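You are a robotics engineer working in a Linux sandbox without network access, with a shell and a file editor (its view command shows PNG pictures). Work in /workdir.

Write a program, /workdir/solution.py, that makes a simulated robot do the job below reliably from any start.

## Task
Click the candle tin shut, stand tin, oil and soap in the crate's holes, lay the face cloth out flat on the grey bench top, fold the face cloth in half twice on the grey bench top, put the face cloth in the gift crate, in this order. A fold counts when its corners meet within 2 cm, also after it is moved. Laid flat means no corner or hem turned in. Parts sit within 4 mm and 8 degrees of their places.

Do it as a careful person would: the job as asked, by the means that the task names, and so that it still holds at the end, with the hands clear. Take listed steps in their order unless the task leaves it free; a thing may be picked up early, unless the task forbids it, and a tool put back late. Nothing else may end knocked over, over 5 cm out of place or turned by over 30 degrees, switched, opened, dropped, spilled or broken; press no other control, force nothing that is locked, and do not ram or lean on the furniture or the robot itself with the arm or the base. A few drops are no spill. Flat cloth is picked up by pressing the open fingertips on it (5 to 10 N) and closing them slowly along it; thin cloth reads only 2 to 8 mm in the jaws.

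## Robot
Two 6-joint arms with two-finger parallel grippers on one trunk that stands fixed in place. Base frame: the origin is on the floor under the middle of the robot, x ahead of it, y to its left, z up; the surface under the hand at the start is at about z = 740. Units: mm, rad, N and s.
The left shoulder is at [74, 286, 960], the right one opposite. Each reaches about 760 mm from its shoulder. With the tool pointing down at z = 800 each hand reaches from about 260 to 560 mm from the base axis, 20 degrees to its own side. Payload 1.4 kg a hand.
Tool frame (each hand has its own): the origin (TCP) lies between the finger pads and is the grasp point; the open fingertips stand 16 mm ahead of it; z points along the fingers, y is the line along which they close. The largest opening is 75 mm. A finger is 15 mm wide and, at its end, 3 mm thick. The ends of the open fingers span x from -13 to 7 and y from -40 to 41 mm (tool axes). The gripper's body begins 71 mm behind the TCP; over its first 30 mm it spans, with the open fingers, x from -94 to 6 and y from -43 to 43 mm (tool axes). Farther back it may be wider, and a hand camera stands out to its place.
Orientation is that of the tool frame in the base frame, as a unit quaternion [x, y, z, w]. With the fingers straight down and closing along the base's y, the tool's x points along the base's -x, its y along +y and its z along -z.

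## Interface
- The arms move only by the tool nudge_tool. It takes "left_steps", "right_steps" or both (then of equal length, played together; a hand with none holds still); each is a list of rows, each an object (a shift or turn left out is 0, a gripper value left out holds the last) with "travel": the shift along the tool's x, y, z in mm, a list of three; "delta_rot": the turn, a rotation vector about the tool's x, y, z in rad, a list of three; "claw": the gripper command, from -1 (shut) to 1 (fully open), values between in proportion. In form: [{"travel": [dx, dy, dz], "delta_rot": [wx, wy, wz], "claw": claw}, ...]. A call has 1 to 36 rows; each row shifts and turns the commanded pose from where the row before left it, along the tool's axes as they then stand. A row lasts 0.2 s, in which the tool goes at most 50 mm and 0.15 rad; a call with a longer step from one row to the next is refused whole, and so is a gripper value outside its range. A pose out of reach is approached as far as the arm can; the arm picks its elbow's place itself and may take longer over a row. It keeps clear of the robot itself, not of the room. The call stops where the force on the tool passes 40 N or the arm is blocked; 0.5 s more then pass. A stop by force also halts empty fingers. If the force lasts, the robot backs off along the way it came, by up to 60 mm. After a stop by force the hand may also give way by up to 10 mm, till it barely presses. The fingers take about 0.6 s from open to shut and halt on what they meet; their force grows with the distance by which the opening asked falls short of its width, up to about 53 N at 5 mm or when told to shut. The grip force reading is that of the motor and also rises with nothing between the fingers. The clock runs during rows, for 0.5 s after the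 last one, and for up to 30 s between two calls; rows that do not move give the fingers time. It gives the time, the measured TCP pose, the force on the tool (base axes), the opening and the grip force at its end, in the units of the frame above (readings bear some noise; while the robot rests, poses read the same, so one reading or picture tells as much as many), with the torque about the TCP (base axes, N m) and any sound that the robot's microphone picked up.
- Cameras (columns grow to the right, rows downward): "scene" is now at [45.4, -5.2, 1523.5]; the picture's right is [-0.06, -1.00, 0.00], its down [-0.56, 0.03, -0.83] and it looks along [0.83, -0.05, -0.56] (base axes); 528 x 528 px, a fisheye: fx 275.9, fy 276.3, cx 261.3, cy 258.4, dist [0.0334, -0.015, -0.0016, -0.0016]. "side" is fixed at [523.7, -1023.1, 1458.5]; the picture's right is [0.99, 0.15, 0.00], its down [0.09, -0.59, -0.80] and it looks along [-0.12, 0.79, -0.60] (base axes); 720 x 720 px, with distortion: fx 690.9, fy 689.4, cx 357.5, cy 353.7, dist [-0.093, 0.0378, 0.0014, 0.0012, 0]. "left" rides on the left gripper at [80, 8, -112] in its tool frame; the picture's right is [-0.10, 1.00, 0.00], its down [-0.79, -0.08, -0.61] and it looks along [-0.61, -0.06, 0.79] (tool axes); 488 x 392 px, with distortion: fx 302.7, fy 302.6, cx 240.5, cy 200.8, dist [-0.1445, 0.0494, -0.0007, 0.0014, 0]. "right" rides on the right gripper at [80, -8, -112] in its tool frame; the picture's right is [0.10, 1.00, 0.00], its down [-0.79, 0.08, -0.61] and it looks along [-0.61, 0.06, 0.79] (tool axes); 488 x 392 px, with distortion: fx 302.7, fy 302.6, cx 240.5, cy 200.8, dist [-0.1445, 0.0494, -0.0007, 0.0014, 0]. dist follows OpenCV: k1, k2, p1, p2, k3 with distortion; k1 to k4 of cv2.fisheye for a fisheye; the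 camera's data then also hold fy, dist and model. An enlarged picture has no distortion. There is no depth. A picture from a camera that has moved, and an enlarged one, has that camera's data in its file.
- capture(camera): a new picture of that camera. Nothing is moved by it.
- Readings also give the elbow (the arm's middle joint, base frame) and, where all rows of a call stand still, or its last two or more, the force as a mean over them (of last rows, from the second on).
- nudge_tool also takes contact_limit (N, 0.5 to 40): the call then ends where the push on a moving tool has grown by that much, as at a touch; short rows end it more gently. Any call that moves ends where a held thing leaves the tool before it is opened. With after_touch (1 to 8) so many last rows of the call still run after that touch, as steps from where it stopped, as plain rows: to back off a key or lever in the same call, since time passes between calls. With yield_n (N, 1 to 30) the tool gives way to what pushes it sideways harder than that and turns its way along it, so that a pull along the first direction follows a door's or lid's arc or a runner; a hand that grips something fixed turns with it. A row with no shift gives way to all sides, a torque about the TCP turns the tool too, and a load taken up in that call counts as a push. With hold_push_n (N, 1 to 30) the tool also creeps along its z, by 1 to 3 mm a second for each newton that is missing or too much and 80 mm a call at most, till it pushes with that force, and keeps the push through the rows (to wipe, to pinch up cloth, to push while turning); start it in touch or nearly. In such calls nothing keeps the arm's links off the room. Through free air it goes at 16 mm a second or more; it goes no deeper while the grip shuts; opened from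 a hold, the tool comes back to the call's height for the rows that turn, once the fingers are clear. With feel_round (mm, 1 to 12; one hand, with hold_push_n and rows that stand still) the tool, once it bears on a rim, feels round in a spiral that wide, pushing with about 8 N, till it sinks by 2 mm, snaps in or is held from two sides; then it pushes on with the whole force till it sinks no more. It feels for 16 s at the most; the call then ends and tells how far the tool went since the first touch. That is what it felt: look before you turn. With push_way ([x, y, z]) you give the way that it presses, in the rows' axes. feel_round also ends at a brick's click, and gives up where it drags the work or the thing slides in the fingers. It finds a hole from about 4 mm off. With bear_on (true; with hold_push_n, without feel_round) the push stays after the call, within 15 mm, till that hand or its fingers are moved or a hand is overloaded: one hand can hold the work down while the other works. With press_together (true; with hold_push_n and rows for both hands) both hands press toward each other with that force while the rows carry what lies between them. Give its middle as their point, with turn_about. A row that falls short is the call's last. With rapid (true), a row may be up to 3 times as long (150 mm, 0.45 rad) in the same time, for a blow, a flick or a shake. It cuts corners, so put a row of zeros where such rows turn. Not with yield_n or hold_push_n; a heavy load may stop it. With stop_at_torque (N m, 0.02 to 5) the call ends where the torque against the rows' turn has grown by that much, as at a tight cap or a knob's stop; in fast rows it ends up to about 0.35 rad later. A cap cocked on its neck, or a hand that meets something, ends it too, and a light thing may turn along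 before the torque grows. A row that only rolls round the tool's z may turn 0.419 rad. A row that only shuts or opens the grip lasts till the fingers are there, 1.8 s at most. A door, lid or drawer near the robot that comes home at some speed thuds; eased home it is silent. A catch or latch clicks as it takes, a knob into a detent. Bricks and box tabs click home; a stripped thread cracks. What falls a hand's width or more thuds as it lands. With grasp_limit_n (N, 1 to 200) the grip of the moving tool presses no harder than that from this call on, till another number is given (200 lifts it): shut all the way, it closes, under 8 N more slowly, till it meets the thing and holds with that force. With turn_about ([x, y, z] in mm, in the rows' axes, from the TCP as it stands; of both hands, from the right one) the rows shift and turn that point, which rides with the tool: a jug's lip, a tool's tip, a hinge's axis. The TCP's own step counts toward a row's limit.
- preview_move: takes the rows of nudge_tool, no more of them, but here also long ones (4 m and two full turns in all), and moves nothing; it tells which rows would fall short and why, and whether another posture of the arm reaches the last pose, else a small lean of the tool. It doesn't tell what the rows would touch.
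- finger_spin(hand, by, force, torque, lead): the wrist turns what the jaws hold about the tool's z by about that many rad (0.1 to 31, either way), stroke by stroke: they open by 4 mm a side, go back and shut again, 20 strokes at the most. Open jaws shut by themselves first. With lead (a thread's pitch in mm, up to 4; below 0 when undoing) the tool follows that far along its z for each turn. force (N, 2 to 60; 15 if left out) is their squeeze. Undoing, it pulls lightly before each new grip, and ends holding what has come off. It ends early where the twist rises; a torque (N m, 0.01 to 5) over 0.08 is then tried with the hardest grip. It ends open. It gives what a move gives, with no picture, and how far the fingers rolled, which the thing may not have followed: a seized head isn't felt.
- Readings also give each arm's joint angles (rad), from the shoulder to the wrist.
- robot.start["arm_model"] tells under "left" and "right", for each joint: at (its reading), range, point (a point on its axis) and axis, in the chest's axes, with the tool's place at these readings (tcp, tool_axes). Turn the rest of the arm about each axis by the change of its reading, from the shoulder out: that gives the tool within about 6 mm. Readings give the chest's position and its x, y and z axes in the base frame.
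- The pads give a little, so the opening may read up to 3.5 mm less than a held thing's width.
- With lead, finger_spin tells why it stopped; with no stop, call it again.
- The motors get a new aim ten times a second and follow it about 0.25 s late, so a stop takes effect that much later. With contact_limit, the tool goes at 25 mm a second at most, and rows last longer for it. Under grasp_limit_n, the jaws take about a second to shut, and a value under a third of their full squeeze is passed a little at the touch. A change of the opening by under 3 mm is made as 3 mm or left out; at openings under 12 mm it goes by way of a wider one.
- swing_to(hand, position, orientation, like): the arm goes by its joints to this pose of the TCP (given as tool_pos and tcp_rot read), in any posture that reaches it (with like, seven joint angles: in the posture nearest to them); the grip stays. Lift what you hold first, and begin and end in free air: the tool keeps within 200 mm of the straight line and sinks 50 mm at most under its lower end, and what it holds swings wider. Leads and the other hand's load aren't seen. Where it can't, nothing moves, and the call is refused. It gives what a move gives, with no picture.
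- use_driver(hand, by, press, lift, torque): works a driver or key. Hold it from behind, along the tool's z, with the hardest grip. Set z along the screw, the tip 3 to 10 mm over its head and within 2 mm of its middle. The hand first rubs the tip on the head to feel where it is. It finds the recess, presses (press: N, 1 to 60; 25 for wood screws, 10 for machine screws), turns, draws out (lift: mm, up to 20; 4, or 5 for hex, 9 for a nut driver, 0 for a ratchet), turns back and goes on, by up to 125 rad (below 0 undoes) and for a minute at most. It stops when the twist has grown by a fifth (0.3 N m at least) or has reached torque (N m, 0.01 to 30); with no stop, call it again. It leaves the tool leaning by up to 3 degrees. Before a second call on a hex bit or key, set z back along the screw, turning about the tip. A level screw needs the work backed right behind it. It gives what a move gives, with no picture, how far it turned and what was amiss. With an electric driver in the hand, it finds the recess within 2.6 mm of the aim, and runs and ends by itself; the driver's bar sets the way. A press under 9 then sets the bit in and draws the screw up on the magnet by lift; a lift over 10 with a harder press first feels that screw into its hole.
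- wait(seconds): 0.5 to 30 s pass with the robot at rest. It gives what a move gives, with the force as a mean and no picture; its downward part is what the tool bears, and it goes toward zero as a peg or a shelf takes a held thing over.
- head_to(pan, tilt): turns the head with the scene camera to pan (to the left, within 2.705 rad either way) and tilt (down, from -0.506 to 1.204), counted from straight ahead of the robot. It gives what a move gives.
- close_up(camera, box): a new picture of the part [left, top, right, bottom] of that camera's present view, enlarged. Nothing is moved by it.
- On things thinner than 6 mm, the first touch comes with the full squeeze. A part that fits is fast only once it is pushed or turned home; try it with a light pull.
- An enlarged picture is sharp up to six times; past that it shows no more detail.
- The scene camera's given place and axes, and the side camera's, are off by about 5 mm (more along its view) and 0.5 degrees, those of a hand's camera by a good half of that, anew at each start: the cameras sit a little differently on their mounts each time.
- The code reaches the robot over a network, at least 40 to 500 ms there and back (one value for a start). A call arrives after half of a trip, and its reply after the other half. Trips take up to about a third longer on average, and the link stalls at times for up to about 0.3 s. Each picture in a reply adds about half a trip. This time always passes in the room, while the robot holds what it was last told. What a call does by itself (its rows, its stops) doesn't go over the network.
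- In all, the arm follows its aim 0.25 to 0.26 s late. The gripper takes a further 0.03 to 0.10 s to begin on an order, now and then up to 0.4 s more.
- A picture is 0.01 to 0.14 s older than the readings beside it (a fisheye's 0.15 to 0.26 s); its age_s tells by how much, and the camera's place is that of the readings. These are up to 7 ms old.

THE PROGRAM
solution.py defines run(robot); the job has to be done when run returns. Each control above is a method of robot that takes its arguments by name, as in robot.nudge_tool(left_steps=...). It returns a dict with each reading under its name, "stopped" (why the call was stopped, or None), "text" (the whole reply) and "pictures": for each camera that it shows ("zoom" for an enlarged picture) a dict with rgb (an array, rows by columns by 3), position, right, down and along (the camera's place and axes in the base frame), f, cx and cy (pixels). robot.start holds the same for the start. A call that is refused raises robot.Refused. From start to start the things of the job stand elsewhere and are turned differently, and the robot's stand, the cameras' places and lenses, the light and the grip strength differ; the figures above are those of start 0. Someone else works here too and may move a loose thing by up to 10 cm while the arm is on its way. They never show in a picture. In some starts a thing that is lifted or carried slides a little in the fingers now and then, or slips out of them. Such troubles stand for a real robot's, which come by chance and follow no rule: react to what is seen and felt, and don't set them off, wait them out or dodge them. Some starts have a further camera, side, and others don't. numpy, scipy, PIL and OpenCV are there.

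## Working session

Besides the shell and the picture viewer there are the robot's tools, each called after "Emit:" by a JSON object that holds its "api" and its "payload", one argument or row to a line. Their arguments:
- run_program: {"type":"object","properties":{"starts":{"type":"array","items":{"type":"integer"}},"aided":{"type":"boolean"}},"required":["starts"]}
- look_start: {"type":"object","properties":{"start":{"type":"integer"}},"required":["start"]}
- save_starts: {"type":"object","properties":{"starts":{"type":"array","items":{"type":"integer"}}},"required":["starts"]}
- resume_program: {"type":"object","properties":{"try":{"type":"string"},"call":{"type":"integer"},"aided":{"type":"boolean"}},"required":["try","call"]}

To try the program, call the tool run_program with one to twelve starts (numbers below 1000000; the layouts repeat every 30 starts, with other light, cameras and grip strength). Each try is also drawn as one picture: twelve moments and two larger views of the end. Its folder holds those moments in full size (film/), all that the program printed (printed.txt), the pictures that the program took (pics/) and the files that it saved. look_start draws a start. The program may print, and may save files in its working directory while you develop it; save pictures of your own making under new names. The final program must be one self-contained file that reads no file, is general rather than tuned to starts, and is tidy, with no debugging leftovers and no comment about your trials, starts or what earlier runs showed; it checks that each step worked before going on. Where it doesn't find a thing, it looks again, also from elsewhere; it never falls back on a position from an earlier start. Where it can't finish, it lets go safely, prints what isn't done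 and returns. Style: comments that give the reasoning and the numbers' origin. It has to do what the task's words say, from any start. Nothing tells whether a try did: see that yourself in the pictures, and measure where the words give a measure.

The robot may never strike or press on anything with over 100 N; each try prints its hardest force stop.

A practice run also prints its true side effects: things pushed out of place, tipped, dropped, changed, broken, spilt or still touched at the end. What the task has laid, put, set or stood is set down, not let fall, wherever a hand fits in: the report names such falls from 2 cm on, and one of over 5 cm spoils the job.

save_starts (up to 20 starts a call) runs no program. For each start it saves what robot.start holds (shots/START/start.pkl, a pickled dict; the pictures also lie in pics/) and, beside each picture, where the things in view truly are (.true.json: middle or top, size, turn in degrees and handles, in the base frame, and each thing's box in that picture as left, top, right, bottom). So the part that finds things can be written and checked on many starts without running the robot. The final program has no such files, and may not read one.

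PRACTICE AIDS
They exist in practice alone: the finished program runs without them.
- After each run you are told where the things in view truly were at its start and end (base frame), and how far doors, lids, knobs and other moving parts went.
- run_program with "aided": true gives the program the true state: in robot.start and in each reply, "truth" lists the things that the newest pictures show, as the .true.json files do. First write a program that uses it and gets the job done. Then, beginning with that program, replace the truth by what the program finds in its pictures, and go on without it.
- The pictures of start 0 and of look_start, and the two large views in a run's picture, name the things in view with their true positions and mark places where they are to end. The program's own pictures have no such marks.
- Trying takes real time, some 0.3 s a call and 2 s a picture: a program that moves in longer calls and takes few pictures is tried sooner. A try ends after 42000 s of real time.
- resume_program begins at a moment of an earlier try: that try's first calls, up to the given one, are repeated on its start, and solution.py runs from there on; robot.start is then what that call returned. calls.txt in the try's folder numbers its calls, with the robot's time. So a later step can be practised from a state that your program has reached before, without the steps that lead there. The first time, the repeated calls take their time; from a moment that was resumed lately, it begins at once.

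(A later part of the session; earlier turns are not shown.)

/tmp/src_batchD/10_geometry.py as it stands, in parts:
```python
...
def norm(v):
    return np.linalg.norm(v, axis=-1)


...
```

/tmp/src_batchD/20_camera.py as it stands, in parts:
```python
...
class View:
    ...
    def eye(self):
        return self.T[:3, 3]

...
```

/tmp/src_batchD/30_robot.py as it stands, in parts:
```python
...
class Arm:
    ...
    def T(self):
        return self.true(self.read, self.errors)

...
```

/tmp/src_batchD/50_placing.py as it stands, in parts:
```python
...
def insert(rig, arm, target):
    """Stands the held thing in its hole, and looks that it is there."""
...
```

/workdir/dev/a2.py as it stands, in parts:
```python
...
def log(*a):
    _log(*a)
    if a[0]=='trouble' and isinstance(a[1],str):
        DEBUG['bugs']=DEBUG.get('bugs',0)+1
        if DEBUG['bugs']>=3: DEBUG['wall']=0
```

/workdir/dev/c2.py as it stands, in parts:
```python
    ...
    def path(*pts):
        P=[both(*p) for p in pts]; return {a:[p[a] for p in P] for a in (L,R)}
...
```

View /workdir/dev/m1.png

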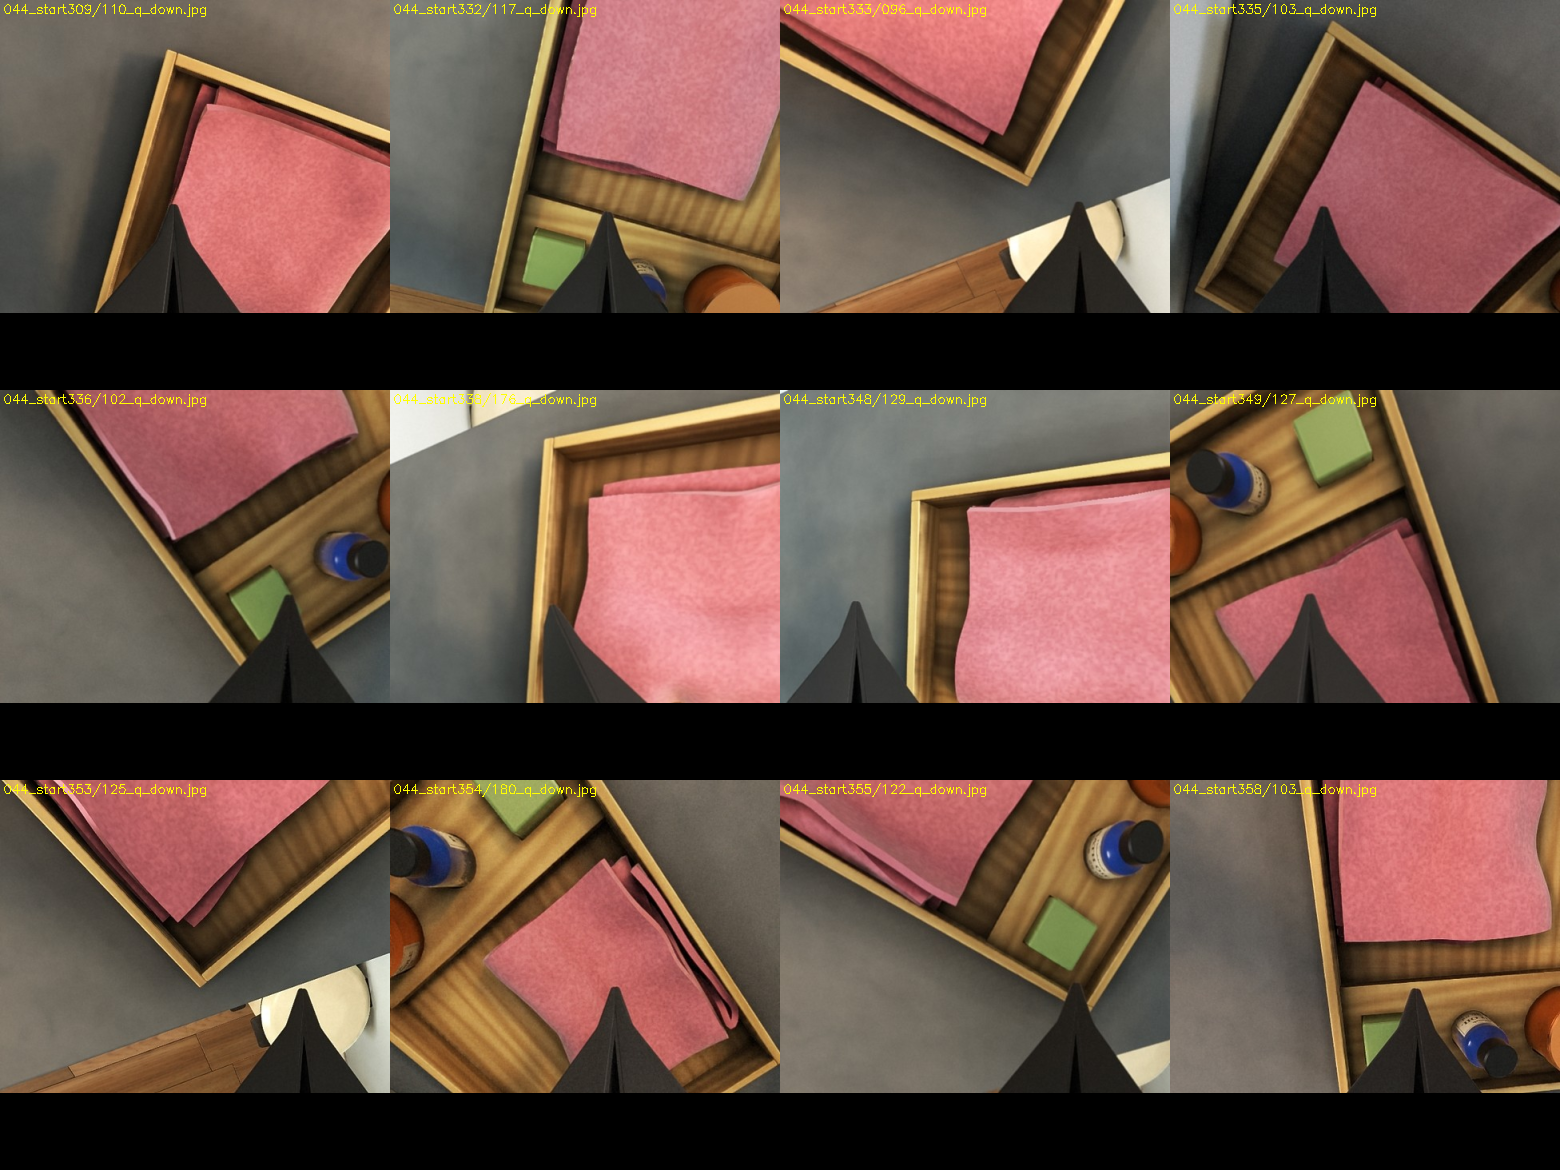

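```bash
cd /workdir; ls runs | sed 's/_start.*//' | uniq -c | tail -8 | tr '\n' ' '; cat > dev/g7.py <<'EOF'
import sys,re,glob,ast
import numpy as np
I=lambda x:' '.join('%3d'%v for v in np.round(np.ravel(x)))
def chains(runs):
    out=[]
    for run in runs:
      for r in sorted(glob.glob('/workdir/runs/%s_start*'%run)):
        L=open(r+'/log.txt').read().split('\n'); cur=None
        for i,l in enumerate(L):
            m=re.search(r'T (f2|st|sq) after \[.*?\] (\[\[.*?\]\])',l)
            if 'SQUARE' in l and cur: cur['wall']=float(l.split()[-1])
            if not m: continue
            C=np.array(ast.literal_eval(m[2]),float); c=[x for x in L[i:i+4] if 'CHANCE' in x]; d=dict(C=C)
            if c:
                g=re.search(r'CHANCE (\S+) (\[\[.*?\]\]) env (\[.*?\])',c[0]); d.update(ch=float(g[1]),est=np.array(ast.literal_eval(g[2]),float),env=np.array(ast.literal_eval(g[3]),float))
            if m[1]=='f2': cur=dict(run=r[14:],f2=d); out.append(cur)
            elif cur is not None and m[1] not in cur: cur[m[1]]=d
    return out
S=lambda C:np.linalg.norm(C[:,None,:2]-C[:,:2],axis=-1).max()
if __name__=='__main__':
    for c in chains(sys.argv[1:]):
        s=c['run'].replace('_start',' ')
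        for k in ('f2','st','sq'):
            if k in c: C=c[k]['C']; s+=' | %s S%2d c%3d x %s y %s'%(k,S(C),100*c[k].get('ch',-.01),I(C[:3,0]-C[3,0]),I(C[:3,1]-C[3,1]))+(' z '+I(C[:,2]) if k=='sq' else '')
        print(s)
EOF
python3 dev/g7.py 040 041 042 044
```

```text
     12 037       1 038       1 039       1 040       1 041      12 042       6 043      12 044 042 300 | f2 S10 c 94 x  10   5   9 y   2   2   3 | st S17 c  6 x  -1  -2   7 y  17   9   2 | sq S16 c  5 x   0  -1   5 y  16   8   0 z   8  14  21  31
042 300 | f2 S11 c 99 x   7   9  10 y   0   7   5 | st S15 c 88 x  10  10  15 y  -5   3  -2 | sq S 8 c 96 x   8   8   8 y  -4   4  -2 z   9  19  23  33
042 301 | f2 S17 c 47 x  12  17  14 y  -5   3  11
042 301 | f2 S 9 c100 x  -5  -3   4 y  -1   2   1
042 301 | f2 S13 c 66 x   0   2   8 y   4   7  -5
042 304 | f2 S11 c 97 x   9   5  11 y   0   5  -1 | st S22 c 39 x  18  13  20 y  -8  -3 -10 | sq S12 c 55 x   8   6   7 y  -7  -1 -10 z   8  14  24  25
042 304 | f2 S12 c 86 x  10   9  12 y  -8   2   0 | st S23 c 40 x  19  12  18 y -14  -1  -5 | sq S16 c 69 x   8   7   8 y -14  -1  -5 z   9  13  23  29
042 307 | f2 S14 c 94 x   9  10  14 y   0   6   0 | st S17 c 65 x  11  11  17 y  -4   6  -4 | sq S13 c 89 x  11  11  12 y  -5   4  -5 z   8  14  21  26
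042 311 | f2 S10 c100 x  -4  -3   3 y   5   6  10 | st S13 c 93 x   9  10  12 y   4  -2   5 | sq S 7 c 98 x   4   4   4 y   3  -4   1 z   8  15  22  32
042 317 | f2 S 8 c100 x   3   2   8 y   0   5   1 | st S18 c 89 x  13  12  17 y  -5  -1  -6 | sq S10 c 97 x   7   7   9 y  -4  -1  -5 z   8  14  22  25
042 317 | f2 S21 c 61 x -11 -11   7 y  11  18  11
042 317 | f2 S16 c 86 x  -7  -1   7 y   0   2  -9 | st S19 c 50 x  12   1  10 y -15  -6 -11 | sq S15 c 67 x   6  -1   9 y -11  -5 -12 z   8  13  17  24
042 321 | f2 S13 c100 x   1   7  12 y  -2   3   5 | st S15 c 88 x  12  10  15 y  -5   2   1 | sq S 8 c 94 x   8   7   8 y  -4   3   1 z   8  14  21  27
042 321 | f2 S 8 c100 x   3   6   2 y  -3   0   5 | st S10 c 93 x   6   8  10 y   2  -2   1 | sq S 8 c 95 x   2   6   8 y   2  -4  -1 z   8  13  20  28
042 326 | f2 S 9 c100 x   2   7   1 y   3   6   8 | st S14 c 91 x  12  14   8 y   0  -3   2 | sq S12 c 97 x  10  12   8 y   1  -2   3 z   8  17  20  27
042 327 | f2 S13 c 47 x   7   7  13 y   8   8   1
042 327 | f2 S10 c100 x   1   7  10 y  -3  -2   2 | st S17 c 92 x   6   7  15 y  -8  -9  -8 | sq S17 c 88 x   6   7  15 y  -8  -9  -8 z   8  14  19  34
044 309 | f2 S14 c 91 x   1   7  14 y   5  10   3 | st S20 c 55 x  11  13  20 y  -3   4  -5 | sq S14 c 95 x  13  13  13 y   0   7  -3 z   8  17  23  38
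044 332 | f2 S 9 c 99 x   1   7   7 y   7   7   7 | st S18 c 78 x  14  11  18 y  -4   6  -2 | sq S13 c 95 x  12  11  12 y  -6   3  -6 z   9  17  21  26
044 333 | f2 S11 c 96 x   1   4  11 y   4   2   2 | st S23 c 55 x  19  16  18 y -14  -6  -8 | sq S18 c 96 x  12  11  12 y -14  -7  -8 z   8  15  23  24
044 335 | f2 S12 c 98 x   0   1   6 y  -1   3  -8 | st S14 c 68 x   9   9  11 y  -3  -5 -10 | sq S12 c 88 x   6   6   6 y  -2  -5 -11 z   8  14  20  30
044 336 | f2 S11 c100 x   9   7  11 y  -4  -2  -4 | st S25 c 54 x  20  16  19 y -15  -5  -9 | sq S10 c 95 x   6   5   5 y  -9   0  -4 z   8  19  26  47
044 338 | f2 S16 c 83 x  -7   0   2 y   5 -10  -1 | st S12 c 69 x   4   3   8 y   2 -10  -5
044 348 | f2 S14 c 77 x   0  -4   6 y  11  10   0 | st S18 c 74 x  14   4  14 y  -6   3 -12 | sq S18 c 97 x   6   6   6 y  -9   3 -15 z   8  19  20  38
044 349 | f2 S15 c 94 x   4   8  15 y   9   6   0 | st S18 c 80 x   5   6  17 y   6   5  -6 | sq S14 c 97 x   9  10  13 y   6   4  -7 z  11  17  19  37
044 353 | f2 S40 c  0 x  31  29  39 y   7  21   9
044 353 | f2 S17 c 33 x  -5  -5   9 y   9  11   0
044 353 | f2 S14 c 95 x   6   0  10 y  -5   8  -3 | st S24 c 65 x  15  -1  16 y -12   6  -7 | sq S23 c 80 x   8  -5   7 y -10   9  -6 z  11  14  24  29
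044 354 | f2 S15 c 99 x   7   4  15 y   2  -2   2 | st S61 c  0 x  59  17  22 y -16  -6  -2 | sq S30 c  0 x  25   5  19 y -17  -5  -4 z  43  14  20  26
044 355 | f2 S15 c 78 x  14  12  14 y  -7  -4  -4 | st S30 c  2 x  25  19  28 y -16  -9 -12 | sq S19 c 85 x  10  10  10 y -17 -10 -16 z   8  15  25  51
044 358 | f2 S12 c 99 x  11   8  10 y  -1   2  -7 | st S11 c 92 x   8   8   7 y   0  -3  -9 | sq S11 c 96 x   4   4   5 y   1  -3 -10 z   8  17  22  29
```

```bash
cd /workdir; diff <(sed -n '/^def square_up/,$p' /tmp/src_batchC/70_folding.py) <(sed -n '/^def square_up/,$p' src/70_folding.py); grep -h "T f1 after" runs/044*/log.txt runs/042*/log.txt | sed 's/.*RES//' | tr '\n' ';'; echo; cat > dev/g8.py <<'EOF'
import sys; sys.path.insert(0,'/workdir/dev')
from g7 import *
np.set_printoptions(precision=1,suppress=True,linewidth=200)
cs=chains(['042','044']); rel=lambda d:(d['C'][:3,:2]-d['C'][3,:2])
f=[c for c in cs if S(c['f2']['C'])<30]
print('pre',np.mean([rel(c['f2']) for c in f],0).ravel(),np.std([rel(c['f2']) for c in f],0).ravel())
E=np.array([(rel(c['f2'])-c['f2']['est'][:3]).ravel() for c in f]); print('f2 true-est',E.mean(0),E.std(0))
g=[c for c in cs if 'st' in c and S(c['st']['C'])<40 and rel(c['st'])[0,1]<15]
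D=np.array([(rel(c['st'])-rel(c['f2'])).ravel() for c in g]); print('settle',D.mean(0),D.std(0)); print(np.round(np.corrcoef(D.T),1))
R=np.array([(rel(c['st'])-c['f2']['est'][:3]).ravel() for c in g]); print('st true - f2 est',R.mean(0),R.std(0)); print(np.round(np.corrcoef(R.T),1))
u,s,v=np.linalg.svd(R-R.mean(0),full_matrices=False); print(s/len(R)**.5); print(v[:2]*s[:2,None]/len(R)**.5)
for k in ('f2','st','sq'):
    V=np.array([c[k]['env']-np.maximum(rel(c[k]).max(0),0) for c in g if k in c]); print(k,'env seen-true',V.mean(0),V.std(0))
Q=np.array([(rel(c['sq'])-rel(c['st'])).ravel() for c in g if 'sq' in c]); print('sq',Q.mean(0),Q.std(0))
for c in g: print(c['run'],I(rel(c['st'])-rel(c['f2'])),'wall',c.get('wall'), [l.split('carry')[1][:34] for l in open('/workdir/runs/'+c['run']+'/log.txt') if 'carry' in l][-1])
EOF
python3 dev/g8.py
```

```text
13,14c13,14
<         with rig.attempt():     # the top layer trails the aim by some 7 mm, so it just arrives
<             stroke(rig, top - 30 * out - 44 * aside, (to_wall + 2) * out, stack.floor - TABLE + 4.5 * LAYER, 3.5)
---
>         with rig.attempt():     # the top layer trails the aim by some 9 mm, so it just arrives
>             stroke(rig, top - 30 * out - 44 * aside, (to_wall + 6) * out, stack.floor - TABLE + 4.5 * LAYER, 3.5)
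 L [5, -12, 13] R [5, -6, 4]; L [10, -14, 11] R [-1, -6, 8]; L [6, -11, 10] R [-2, -4, 9]; L [-6, -13, 16] R [2, -1, 11]; L [0, -10, 9] R [2, 2, 10]; L [-2, -19, 18] R [-15, -6, 8]; L [2, -15, 16] R [1, 4, 10]; L [-1, -10, 18] R [-6, -4, 11]; L [10, -8, 10] R [14, 1, 11]; L [1, -9, 13] R [3, 1, 9]; L [-3, -11, 15] R [12, 6, 8]; L [6, -10, 11] R [-4, 3, 6]; L [-2, -7, 7] R [-2, 2, 16]; L [-3, -12, 17] R [3, 3, 11]; L [-50, -6, 13] R [-55, -3, 11]; L [0, -13, 14] R [1, 7, 10]; L [7, -14, 11] R [3, -3, 15]; L [8, -8, 14] R [8, -6, 10]; L [1, -13, 14] R [4, -3, 7]; L [-6, -14, 19] R [3, -2, 10]; L [0, -10, 11] R [5, 3, 10]; L [3, -9, 9] R [10, 0, 8]; L [-3, -13, 17] R [-12, 10, 27]; L [-42, -8, 14] R [-65, -6, 11]; L [1, -7, 15] R [6, -2, 7]; L [8, -12, 6] R [-50, 9, 30]; L [10, -7, 4] R [9, -7, 7]; L [12, -15, 9] R [1, 0, 7]; L [5, -12, 7] R [5, 1, 8]; L [12, -9, 11] R [6, 1, 4]; L [-3, -14, 14] R [3, -6, 11]; L [8, -10, 6] R [3, -5, 10]; L [4, -12, 11] R [3, -2, 7]; L [-19, -8, 18] R [-6, 5, 15]; L [-12, -11, 22] R [-9, 7, 16]; L [8, -14, 13] R [-1, -4, 21]; L [18, -9, 7] R [3, 7, 9]; L [3, -6, 7] R [-1, -1, 13]; L [3, -13, 17] R [1, -7, 11];
pre [3.  1.5 4.1 4.  9.2 1.2] [6.2 5.1 5.7 5.2 4.  5.1]
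f2 true-est [-1.5 -0.8 -0.2 -1.9 -0.5  0. ] [3.9 4.1 3.4 2.6 1.9 2.7]
settle [ 9.  -6.3  4.7 -4.6  6.2 -6. ] [5.2 5.5 4.2 3.  3.4 2.8]
[[ 1.  -0.7  0.6 -0.4  0.5 -0.3]
 [-0.7  1.  -0.3  0.3 -0.3  0.5]
 [ 0.6 -0.3  1.  -0.6  0.6 -0.3]
 [-0.4  0.3 -0.6  1.  -0.2  0.3]
 [ 0.5 -0.3  0.6 -0.2  1.  -0.5]
 [-0.3  0.5 -0.3  0.3 -0.5  1. ]]
st true - f2 est [ 8.  -7.5  4.9 -6.   5.8 -6.6] [4.4 5.6 4.7 3.5 3.3 2.9]
[[ 1.  -0.5  0.5  0.   0.3 -0.1]
 [-0.5  1.  -0.1 -0.2 -0.2  0.3]
 [ 0.5 -0.1  1.  -0.2  0.3 -0.2]
 [ 0.  -0.2 -0.2  1.   0.  -0.2]
 [ 0.3 -0.2  0.3  0.   1.  -0.5]
 [-0.1  0.3 -0.2 -0.2 -0.5  1. ]]
[6.8 5.  3.6 3.2 2.7 1.7]
[[ 3.8 -4.8  2.4  0.3  1.5 -1. ]
 [ 1.   2.8  3.8 -1.4  0.8  0. ]]
f2 env seen-true [1.7 0.5] [1.2 1.1]
st env seen-true [-1.   0.6] [1.1 1.6]
sq env seen-true [0.  1.1] [1.2 2.2]
sq [-5.   0.7 -3.   0.2 -6.7 -0.6] [4.8 1.9 3.5 1.9 4.5 2.1]
042_start300   3  -5   1  -4   5  -7 wall 31.71  [('right', [90.0, 0.0])] [454.9 -
042_start304   9  -8   8  -8   9  -9 wall 38.17  [('left', [90.0, 0.0]), ('right',
042_start304   9  -6   3  -3   6  -5 wall 37.09  [('left', [90.0, 0.0]), ('right',
042_start307   2  -4   1   0   3  -4 wall 29.25  [('left', [90.0, 0.0]), ('right',
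042_start311  13  -1  13  -8   9  -5 wall 33.41  [('left', [180.0, 0.0])] [469.  1
042_start317  10  -5  10  -6   9  -7 wall 33.03  [('right', [90.0, 14.0])] [444.4 
042_start317  19 -15   2  -8   3  -2 wall 40.71  [('right', [90.0, 14.0])] [444.4 
042_start321  11  -3   3  -1   3  -4 wall 46.59  [('right', [90.0, 14.0])] [452.2 
042_start321   3   5   2  -2   8  -4 wall 24.73  [('right', [90.0, 14.0])] [452.2 
042_start326  10  -3   7  -9   7  -6 wall 22.4  [('right', [180.0, 0.0]), ('left'
042_start327   5  -5   0  -7   5 -10 wall 20.09  [('right', [90.0, 0.0])] [487.4  
044_start309  10  -8   6  -6   6  -8 wall 30.07  [('right', [90.0, 14.0])] [452.3 
044_start332  13 -11   4  -1  11  -9 wall 29.09  [('right', [90.0, 14.0])] [450.2 
044_start333  18 -18  12  -8   7 -10 wall 32.68  [('right', [90.0, 14.0])] [461.2 
044_start335   9  -2   8  -8   5  -2 wall 22.24  [('right', [90.0, 14.0])] [457.9 
044_start336  11 -11   9  -3   8  -5 wall 55.17  [('right', [90.0, 14.0])] [452.7 
044_start338  11  -3   3   0   6  -4 wall None  [('right', [90.0, 29.0])] [486.  
044_start348  14 -17   8  -7   8 -12 wall 16.95  [('right', [90.0, 29.0])] [500.5 
044_start349   1  -3  -2  -1   2  -6 wall 45.52  [('left', [90.0, 0.0])] [504.5 10
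044_start353   9  -7  -1  -2   6  -4 wall 37.77  [('right', [90.0, 14.0])] [451.6 
044_start355  11  -9   7  -5  14  -8 wall 49.88  [('right', [90.0, 14.0])] [472.4 
044_start358  -3   1   0  -5  -3  -2 wall 27.63  [('right', [90.0, 14.0])] [460.1 
```

```bash
cd /workdir; cat > dev/g9.py <<'EOF'
import sys; sys.path.insert(0,'/workdir/dev')
from g7 import *
norm=lambda v:np.linalg.norm(v,axis=-1)
N=np.random.default_rng(6).normal(size=(40000,4,2))
def judge(c,doubt,env):
    w=c+doubt*N; k=np.exp(-(norm(w.max(1)-env)/2.5)**2/2)+1e-9; meet=norm(w[:,:,None]-w[:,None]).max((1,2))<20
    return np.average(w,0,k),k@meet/(k.sum()+2)
def chain(c,SET,D,rest):
    e,ch=judge(c['f2']['est']+SET,D,c['st']['env'])
    if 'sq' in c:
        p=(e-e[3])[:,0]; e=e-e[3]-np.outer(np.maximum(p-rest,0),(1,0)); e,ch=judge(e,D*(.6,1),c['sq']['env'])
    return e,ch
rows=[]
for c in chains(['042','044']):
    if 'st' not in c or 'env' not in c['st'] or '354' in c['run']: continue
    last=c.get('sq',c['st']); T=last['C'][:,:2]-last['C'][3,:2]
    a=chain(c,np.array([(2,-4),(2,-5),(3,-5),(0,0)]),np.array([(6,7),(4,4.5),(4,4),(1.5,1.5)]),3)
    b=chain(c,np.array([(8,-7),(5,-6),(6,-6),(0,0)]),np.array([(4.5,6),(4.7,3.8),(3.5,3.2),(1.5,1.5)]),7)
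    rows.append((S(last['C']),c['run'],last['ch'],a[1],b[1],I(T[:3]),I(b[0][:3]-b[0][3])))
for r in sorted(rows): print('%4.1f %s log %.2f old %.2f new %.2f  true %s  est %s'%r)
EOF
python3 dev/g9.py
```

```text
 7.0 042_start311 log 0.98 old 0.98 new 0.98  true   4   3   4  -4   4   1  est   6  -2   5   1   6   4
 8.1 042_start321 log 0.95 old 0.94 new 0.93  true   2   2   6  -4   8  -1  est   7  -8   7  -1   7  -1
 8.9 042_start300 log 0.96 old 0.96 new 0.97  true   8  -4   8   4   8  -2  est   7  -5   7  -1   7   1
 8.9 042_start321 log 0.94 old 0.94 new 0.94  true   8  -4   7   3   8   1  est   7  -7   7   0   7  -1
10.3 042_start317 log 0.97 old 0.97 new 0.98  true   7  -4   7  -1   9  -5  est   7  -6   7  -1   7  -2
10.8 044_start336 log 0.95 old 0.94 new 0.92  true   6  -9   5   0   5  -4  est   6 -10   6  -5   7  -6
11.2 044_start358 log 0.96 old 0.97 new 0.98  true   4   1   4  -3   5 -10  est   6  -5   6  -3   7 -10
12.0 044_start338 log 0.69 old 0.67 new 0.90  true   4   2   3 -10   8  -5  est  -1  -2   4  -9   8  -9
12.2 042_start326 log 0.97 old 0.97 new 0.99  true  10   1  12  -2   8   3  est   7  -2   7  -1   7   3
12.2 042_start304 log 0.55 old 0.53 new 0.47  true   8  -7   6  -1   7 -10  est   7 -12   7   5   7 -11
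12.5 044_start335 log 0.88 old 0.87 new 0.84  true   6  -2   6  -5   6 -11  est   7  -9   7  -3   7 -14
13.0 042_start307 log 0.89 old 0.89 new 0.85  true  11  -5  11   4  12  -5  est   7  -9   7   3   7  -6
13.4 044_start332 log 0.95 old 0.95 new 0.95  true  12  -6  11   3  12  -6  est   7  -4   7   2   7   4
14.8 044_start309 log 0.95 old 0.95 new 0.97  true  13   0  13   7  13  -3  est   6  -1   7   5   7  -2
14.8 044_start349 log 0.97 old 0.97 new 0.99  true   9   6  10   4  13  -7  est   7   2   7   4   7  -4
15.0 042_start317 log 0.67 old 0.66 new 0.56  true   6 -11  -1  -5   9 -12  est   7  -9   7  -3   7 -17
16.1 042_start304 log 0.69 old 0.67 new 0.50  true   8 -14   7  -1   8  -5  est   7 -18   7  -3   7  -4
16.8 042_start300 log 0.05 old 0.04 new 0.02  true   0  16  -1   8   5   0  est   7  20   7   3   7  -8
17.0 042_start327 log 0.88 old 0.95 new 0.96  true   6  -8   7  -9  15  -8  est   8  -6   8  -3   8  -5
18.0 044_start348 log 0.97 old 0.97 new 0.98  true   6  -9   6   3   6 -15  est   6  -3   3   1   6  -8
18.4 044_start333 log 0.96 old 0.97 new 0.98  true  12 -14  11  -7  12  -8  est   8  -5   5  -4   8  -8
19.7 044_start355 log 0.85 old 0.85 new 0.78  true  10 -17  10 -10  10 -16  est   7 -13   7 -10   7 -10
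23.0 044_start353 log 0.80 old 0.85 new 0.86  true   8 -10  -5   9   7  -6  est   7   8   4  -4   7  -6
```

```bash
cd /workdir; cat > dev/g10.py <<'EOF'
import sys; sys.path.insert(0,'/workdir/dev')
from g7 import *
from scipy.optimize import minimize
np.set_printoptions(precision=2,suppress=True,linewidth=200)
norm=lambda v:np.linalg.norm(v,axis=-1)
cs=chains(['042','044']); rel=lambda d:(d['C'][:3,:2]-d['C'][3,:2])
P=np.array([rel(c['f2']).ravel() for c in cs if S(c['f2']['C'])<30])
D=np.array([(rel(c['st'])-rel(c['f2'])).ravel() for c in cs if 'st' in c and S(c['st']['C'])<40 and rel(c['st'])[0,1]<15])
r=np.random.default_rng(0); n=60000
p=r.multivariate_normal(P.mean(0),np.cov(P.T),n).reshape(n,3,2); d=r.multivariate_normal(D.mean(0),np.cov(D.T),n).reshape(n,3,2)
cap=r.normal(9,3,(n,1))+r.normal(0,1,(n,3)); dy=r.normal(0,1.9,(n,3))
def sp(w): w=np.concatenate([w,0*w[:,:1]],1); return norm(w[:,:,None]-w[:,None]).max((1,2))
def f(v,show=False):
    a,bR,bL,cx,cy=v; w=p+np.array([(-cx,-cy),(a-cx,bR-cy),(-a,bL)]); s=w+d; s[...,0]=np.minimum(s[...,0],cap); s[...,1]+=dy
    A,B=sp(w),sp(s); ok=A<19
    if show: print(np.array(v),'pre>20 %.3f'%(A>20).mean(),'post>20|ok %.3f'%(B[ok]>20).mean(),'mean',A.mean().round(1),B.mean().round(1))
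    return .3*np.mean(1/(1+np.exp(20-A)))+np.mean(1/(1+np.exp(20-B[ok])))
for v in [(0,0,0,0,0),(0,-2,2,0,-2.5),(0,-2,2,-2,-2.5),(0,-3,3,0,-3),(2,-2,2,0,-2.5),(0,0,0,0,-2.5),(0,-2,0,0,-2)]: f(v,True)
x=minimize(lambda v:f((0,*v)),(-2,2,0,-2),method='Nelder-Mead',options=dict(maxfev=150,initial_simplex=np.array((-2,2,0,-2))+np.vstack([np.zeros(4),2*np.eye(4)]))).x; f((0,*x),True)
EOF
python3 dev/g10.py
```

```text
[0 0 0 0 0] pre>20 0.051 post>20|ok 0.112 mean 13.3 14.9
[ 0.  -2.   2.   0.  -2.5] pre>20 0.050 post>20|ok 0.076 mean 13.5 14.1
[ 0.  -2.   2.  -2.  -2.5] pre>20 0.048 post>20|ok 0.071 mean 13.5 14.0
[ 0 -3  3  0 -3] pre>20 0.049 post>20|ok 0.066 mean 13.6 13.9
[ 2.  -2.   2.   0.  -2.5] pre>20 0.037 post>20|ok 0.073 mean 12.8 13.9
[ 0.   0.   0.   0.  -2.5] pre>20 0.075 post>20|ok 0.103 mean 14.0 15.0
[ 0 -2  0  0 -2] pre>20 0.056 post>20|ok 0.092 mean 13.5 14.6
[ 0.   -4.05  4.93 -2.34 -4.65] pre>20 0.064 post>20|ok 0.050 mean 14.2 13.6
```

```bash
cd /workdir; sed -n '/ 2[5-9][0-9]\.[0-9] /,/FILLED/p' runs/044_start354/log.txt | grep -v -E "locate|  aim|seat |crate \[" | cut -c1-190 | head -70
```

```text
 255.8 dragged 5.60 [ 2.  -1.4  0.1] [476.8 147.6 739.8] [-68.1   0.3]
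 263.9 transfer tin left [324.8  29.4 795.1] [ 2.1 24.1  0. ] -> [565.3  78.4 800.1] [-23.3  24.1   0. ] 0.42
 278.9 gripped tin 55.20 off [-1.2  0.7 -1. ] [ 0.8 -1.   1. ]
 282.1 hold tin 0.61 shift [-1.2 -0.7 -0.2] lean 0.74 [0.1 0.1 0.1]
 285.9    stop: stopped in row 4 (left hand): the held thing left the tool; the commanded pose is now the  [('left', 0, '[421.7  30.3 884.8] [-9.1 22.2 -0.1]', [0.668, 0.546, 0.0, 1.508, 0.7
 287.6 trouble an arm was stopped on its way
 293.4 transfer tin right [297.6  22.1 783.7] [-10.5   0.    0. ] -> [309.   -5.1 783.7] [138.2   0.    0. ] 2.15
 311.3 gripped tin 53.00 off [ 0.2  0.1 -2.1] [-0.2  1.1  1.2]
 314.6 hold tin 0.83 shift [-1.4  1.   0.3] lean 88.85 [0.1 0.  0.1]
 321.9 hold tin 0.87 shift [ 0.2 -0.9 -0.3] lean 90.00 [0.1 0.  0.1]
 327.3 pushed 2.00 [ 0.2  0.4 -5.7] [-0.1  0.2  0. ] snap
 338.8 transfer tin right [332.  -20.9 778.9] [-41.5 -32.7   0. ] -> [272.7 126.7 791.7] [68.1 57.3  0. ] 1.59
 354.8 gripped tin 54.80 off [-0.1  0.3 -0.4] [-1.5  0.2  0.2]
 358.0 hold tin 0.69 shift [-1.2  0.6 -3.3] lean 89.56 [0.1 0.2 0.1]
 365.0 hold tin 0.66 shift [-1.6 -2.  -0.1] lean 0.89 [0.1 0.2 0.1]
 370.4 pushed 2.00 [ 0.9  2.5 -4.8] [-0.1 -1.3  3.3] snap
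 380.7 transfer tin left [279.4 143.6 795.1] [-111.9   24.1    0. ] -> [565.2  78.4 800.1] [-23.3  24.1   0. ] 0.42
 396.8 gripped tin 54.80 off [-0.4  0.7 -1.1] [ 1.2 -0.8  1.7]
 400.0 hold tin 0.67 shift [1.  0.2 0.7] lean 0.59 [0.1 0.1 0.1]
 402.8    stop: stopped in row 4 (left hand): the held thing left the tool; the commanded pose is now the  [('left', 0, '[340.5 134.9 860.6] [-85.1  19.2  -0.6]', [0.501, 0.215, 0.0, 2.066, 
 404.5 trouble an arm was stopped on its way
 411.4 transfer tin left [310.5 139.7 795.1] [31.6 24.1  0. ] -> [565.2  78.4 800.1] [-23.3  24.1   0. ] 0.42
 425.9 gripped tin 55.20 off [ 0.2 -0.3 -0.7] [0.7 0.2 0.6]
 427.9    stop: stopped in row 4 (left hand): the held thing left the tool; the commanded pose is now the  [('left', 0, '[302.9 137.7 844.1] [31.  24.1  0.6]', [0.689, 0.138, 0.0, 2.241, 0.6
 429.9 trouble the tin slipped out of the fingers
 435.0 CLOTH area 0.24 sides [146. 185. 152.  93.] true 0.23 [ 74. 155. 193. 104.] 819.00
 435.0 carry [('left', [180.0, 14.0])] [353.1 419.8 757. ] [-68.3   0. ] -> [370.4 416.3 740. ] [-142.    0.] 3.39 rows 36
 455.5    gather stop: stopped in row 15 (left hand): the held thing left the tool; the commanded pose is now the measured  ['[361.6 415.2 768.9] [112.3  14.4  -1.2]']
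 457.0    gather stop: stopped in row 1 (left hand): the held thing left the tool; the commanded pose is now the measured o ['[362.9 415.7 769.4] [112.4  14.4  -1.7]']
 460.0 pinch 0 65.00 left [363.7 416.  768.1] [112.3  14.6  -1.7] off [ 9.5  0.2 -5.9] w 17.20 [-1.5 -0.8 10.5]
 477.1 transfer tin left [308.5 143.8 795.1] [43.9 24.1  0. ] -> [565.2  78.4 800.1] [-23.3  24.1   0. ] 0.42
 490.9 gripped tin 55.20 off [ 0.1 -0.7 -0.9] [ 0.2  0.3 -0.5]
 494.1 hold tin 0.51 shift [-0.2 -0.6 -0. ] lean 0.95 [0.1 0.1 0.1]
 499.4 hold tin 0.77 shift [ 0.9  0.3 -0.1] lean 0.42 [0.1 0.1 0.1]
 512.9 entered tin 4 [ 0.1  9.  -0.2] [ 1.1 -1.2  0.6] 0.28 [ 1.6 -0.2  2.5]
 518.2 seated tin 0.89 [-2.8  2.9  2.1] 0.58
 525.7 transfer oil right [ 479.2 -187.1  792.8] [ 0.  30.9 -0. ] -> [501.2  52.  797.8] [ 6.7 30.9  0. ] 0.54
 540.9 gripped oil 26.40 off [ 0.9 -1.4 -1.9] [-1.2 -1.1 -0.2]
 544.1 hold oil 0.72 shift [-0.7  0.2 -1.1] lean 0.38 [0.2 0.9 0.4]
 548.6 hold oil 0.78 shift [0.  0.8 0.5] lean 0.27 [0.2 0.9 0.4]
 562.3 entered oil 4 [-4.9  9.9  8.3] [ 0.9 -0.9 -0.1] 0.60 [1.8 1.9 2.6]
 567.7 seated oil 0.80 [-0.5  2.3 -0.1] 0.34
 574.9 transfer soap right [ 581.7 -283.3  777.6] [-33.2  17.2  -0. ] -> [448.1  29.3 782.6] [21.6 17.2  0. ] 0.61
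 588.2 gripped soap 33.20 off [ 0.1  0.  -1. ] [1.1 0.6 1.3]
 591.5 hold soap 0.79 shift [ 0.2 -0.  -1.2] lean 0.17 [0.1 0.2 0.2]
 596.3 hold soap 0.82 shift [-0.5  1.1  0.8] lean 0.14 [0.1 0.2 0.2]
 613.7 entered soap 3 [-2.5  6.2  6.9] [-2.7 -0.7  1.6] 1.21 [-0.5 -0.9  2.3]
 618.6 seated soap 0.70 [0.1 1.3 2.4] 0.75
 625.6 CHECKPOINT filled2 call 317
 625.6 FILLED 2348.57
 674.1 drag left [391.6 261.7 781. ] [21.7  0.   0. ] [475.1 145.3 740. ] [-68.3   0. ] -> [327.9 325.3 740. ] [-88.1   0. ] 5.07
 691.0 wall 5.80 [-2.2 -0.8 -0.1]
 696.6 dragged 5.80 [ 3.1 -2.3  7.3] [334.6 325.9 741.7] [-86.6   0.5]
 705.0 room inf 0.79
 705.0 drag left [293.5 460.5 781. ] [3.7 0.  0. ] [337. 324. 740.] [-86.3   0. ] -> [290.6 517.1 740. ] [-45.1   0. ] 1.74
 722.0 wall 5.80 [-1.7 -2.8  0.2]
 727.2 dragged 6.00 [ 3.4 -5.  12.4] [290.4 515.8 742.4] [-46.    0.4]
 734.2 room 1.07 0.79
 734.2 CYCLE 3006.23
 734.2 CLOTH area 0.16 sides [160.  53. 201.  93.] true 0.21 [ 90. 111. 175. 156.] 830.00
 734.2 corner [ 579.9 -182.8] 0.47
 734.2 carry [('right', [180.0, 0.0])] [ 551.2 -178.5  740. ] [171.5   0. ] -> [ 508.8 -116.5  740. ] [108.3   0. ] 0.80 rows 72
 751.4 pinch 0 36.00 right [ 545.  -172.9  763.3] [-8.7 10.9  1.1] off [-3.1  5.5  6.4] w 4.00 [ 1.2  0.7 10.9]
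 784.0 CLOTH area 0.39 sides [337. 149. 302.  33.] true 0.39 [267. 100. 172. 257.] 773.00
 784.0 corner [ 454.5 -182.9] 0.19
 784.0 carry [('right', [-45.0, 0.0])] [ 459.8 -154.4  740. ] [79.5  0. ] -> [529.9 -96.9 740. ] [116.   0.] 0.98 rows 68
 800.4 pinch 0 36.00 right [ 456.  -152.3  757.3] [34.8  0.   0.8] off [-4.   2.3  1.3] w 4.80 [-0.8  0.2  9.2]
 829.1 CLOTH area 0.60 sides [142. 340. 137. 326.] true 0.60 [126. 291. 203. 209.] 768.00
 829.1 corner [375.7 250.7] 1.77
 829.1 carry [('left', [0.0, 0.0])] [386.6 223.8 740. ] [-67.8   0. ] -> [314.5 247.4 740. ] [-49.6   0. ] 0.47 rows 63
```

```bash
cd /workdir; cat > dev/g11.py <<'EOF'
exec(open('/workdir/dev/g10.py').read().split('for v in')[0])
N=r.normal(size=(5000,4,2))
def judge(c,doubt,env,s=2.5):
    w=c+doubt*N; k=np.exp(-(norm(w.max(1)-env)/s)**2/2)+1e-9; meet=norm(w[:,:,None]-w[:,None]).max((1,2))<20
    return np.average(w,0,k),k@meet/(k.sum()+.25)
z=lambda w:np.concatenate([w,0*w[:,:1]],1)
w=p+np.array([(0,3),(0,0),(0,3)]); st=w+d; s=st.copy(); s[...,0]=np.minimum(s[...,0],cap); s[...,1]+=dy; w,st,s=z(w),z(st),z(s)
SET=np.array([(8,-7),(5,-6),(6,-6),(0,0)]); DB=np.array([(4.5,6),(4.7,3.8),(3.5,3.2),(1.5,1.5)]); FD=np.array([(3.5,3.),(3,3),(3.5,3),(1.5,1.5)])
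out=[]
for i in range(2500):
    pr=w[i]+np.array([(4.5,4.5),(4,3.5),(3,3.2),(0,0)])*r.normal(size=(4,2))
    e,c0=judge(pr,FD,w[i].max(0)+r.normal((1.7,.5),1.2))
    if c0<.6: out.append((sp(w[i:i+1,:3])[0],np.nan,c0,np.nan)); continue
    e,c=judge(e-e[3]+SET,DB,st[i].max(0)+r.normal((-1,.6),(1.1,1.6))); T=st[i]
    pp=(e-e[3])[:,0]
    if c<.95 and pp.max()>=8: T=s[i]; e,c=judge(e-e[3]-np.outer(np.maximum(pp-7,0),(1,0)),DB*(.6,1),T.max(0)+r.normal((0,1.1),(1.2,2.2)))
    out.append((sp(w[i:i+1,:3])[0],sp(T[None,:3])[0],c0,c))
A,B,c0,c=np.array(out).T; ok=c0>=.6; print('bench accept',ok.mean(),'bad',(A[ok]>20).mean())
for t in (.7,.8,.85): print(' bench',t,(c0>t).mean(),(A[c0>t]>20).mean().round(3))
for t in (0,.5,.7,.8,.85,.9,.93,.95): print(t,'accept %.2f bad %.3f'%((c[ok]>t).mean(),(B[ok][c[ok]>t]>20).mean()))
EOF
python3 dev/g11.py
```

```text
bench accept 0.7268 bad 0.00275178866263071
 bench 0.7 0.6552 0.002
 bench 0.8 0.5588 0.002
 bench 0.85 0.5108 0.002
0 accept 1.00 bad 0.063
0.5 accept 0.94 bad 0.054
0.7 accept 0.85 bad 0.044
0.8 accept 0.76 bad 0.034
0.85 accept 0.69 bad 0.033
0.9 accept 0.59 bad 0.028
0.93 accept 0.50 bad 0.030
0.95 accept 0.43 bad 0.026
```

```bash
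cd /workdir; for v in "(0,3),(0,0),(0,3)" "(2.5,3),(2.5,0),(0,3)" "(2.5,5),(2.5,2),(0,3)" "(2.5,5),(2.5,1),(0,5)" "(2.5,7),(2.5,3),(0,5)" "(4,5),(4,1),(0,4)"; do echo "== $v"; sed "s/w=p+np.array(\[(0,3),(0,0),(0,3)\])/w=p+np.array([$v])/; s/c0<.6/c0<.45/; s/c0>=.6/c0>=.45/; s/range(2500)/range(4000)/; s/for t in (.7,.8,.85):.*//; s/(0,.5,.7,.8,.85,.9,.93,.95)/(0,.7,.8,.9)/" dev/g11.py > /tmp/g11.py; python3 /tmp/g11.py | tr '\n' ';'; echo; done
```

```text
== (0,3),(0,0),(0,3)
bench accept 0.8095 bad 0.006176652254478073;0 accept 1.00 bad 0.065;0.7 accept 0.84 bad 0.042;0.8 accept 0.74 bad 0.036;0.9 accept 0.58 bad 0.027;
== (2.5,3),(2.5,0),(0,3)
bench accept 0.8285 bad 0.002112251056125528;0 accept 1.00 bad 0.058;0.7 accept 0.85 bad 0.037;0.8 accept 0.76 bad 0.031;0.9 accept 0.60 bad 0.026;
== (2.5,5),(2.5,2),(0,3)
bench accept 0.79475 bad 0.0037747719408619063;0 accept 1.00 bad 0.060;0.7 accept 0.84 bad 0.030;0.8 accept 0.76 bad 0.028;0.9 accept 0.62 bad 0.021;
== (2.5,5),(2.5,1),(0,5)
bench accept 0.7965 bad 0.004708097928436911;0 accept 1.00 bad 0.046;0.7 accept 0.85 bad 0.025;0.8 accept 0.77 bad 0.021;0.9 accept 0.64 bad 0.016;
== (2.5,7),(2.5,3),(0,5)
bench accept 0.759 bad 0.008234519104084322;0 accept 1.00 bad 0.048;0.7 accept 0.86 bad 0.021;0.8 accept 0.79 bad 0.016;0.9 accept 0.66 bad 0.011;
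== (4,5),(4,1),(0,4)
bench accept 0.7885 bad 0.004438807863031071;0 accept 1.00 bad 0.051;0.7 accept 0.85 bad 0.026;0.8 accept 0.78 bad 0.021;0.9 accept 0.64 bad 0.014;
```

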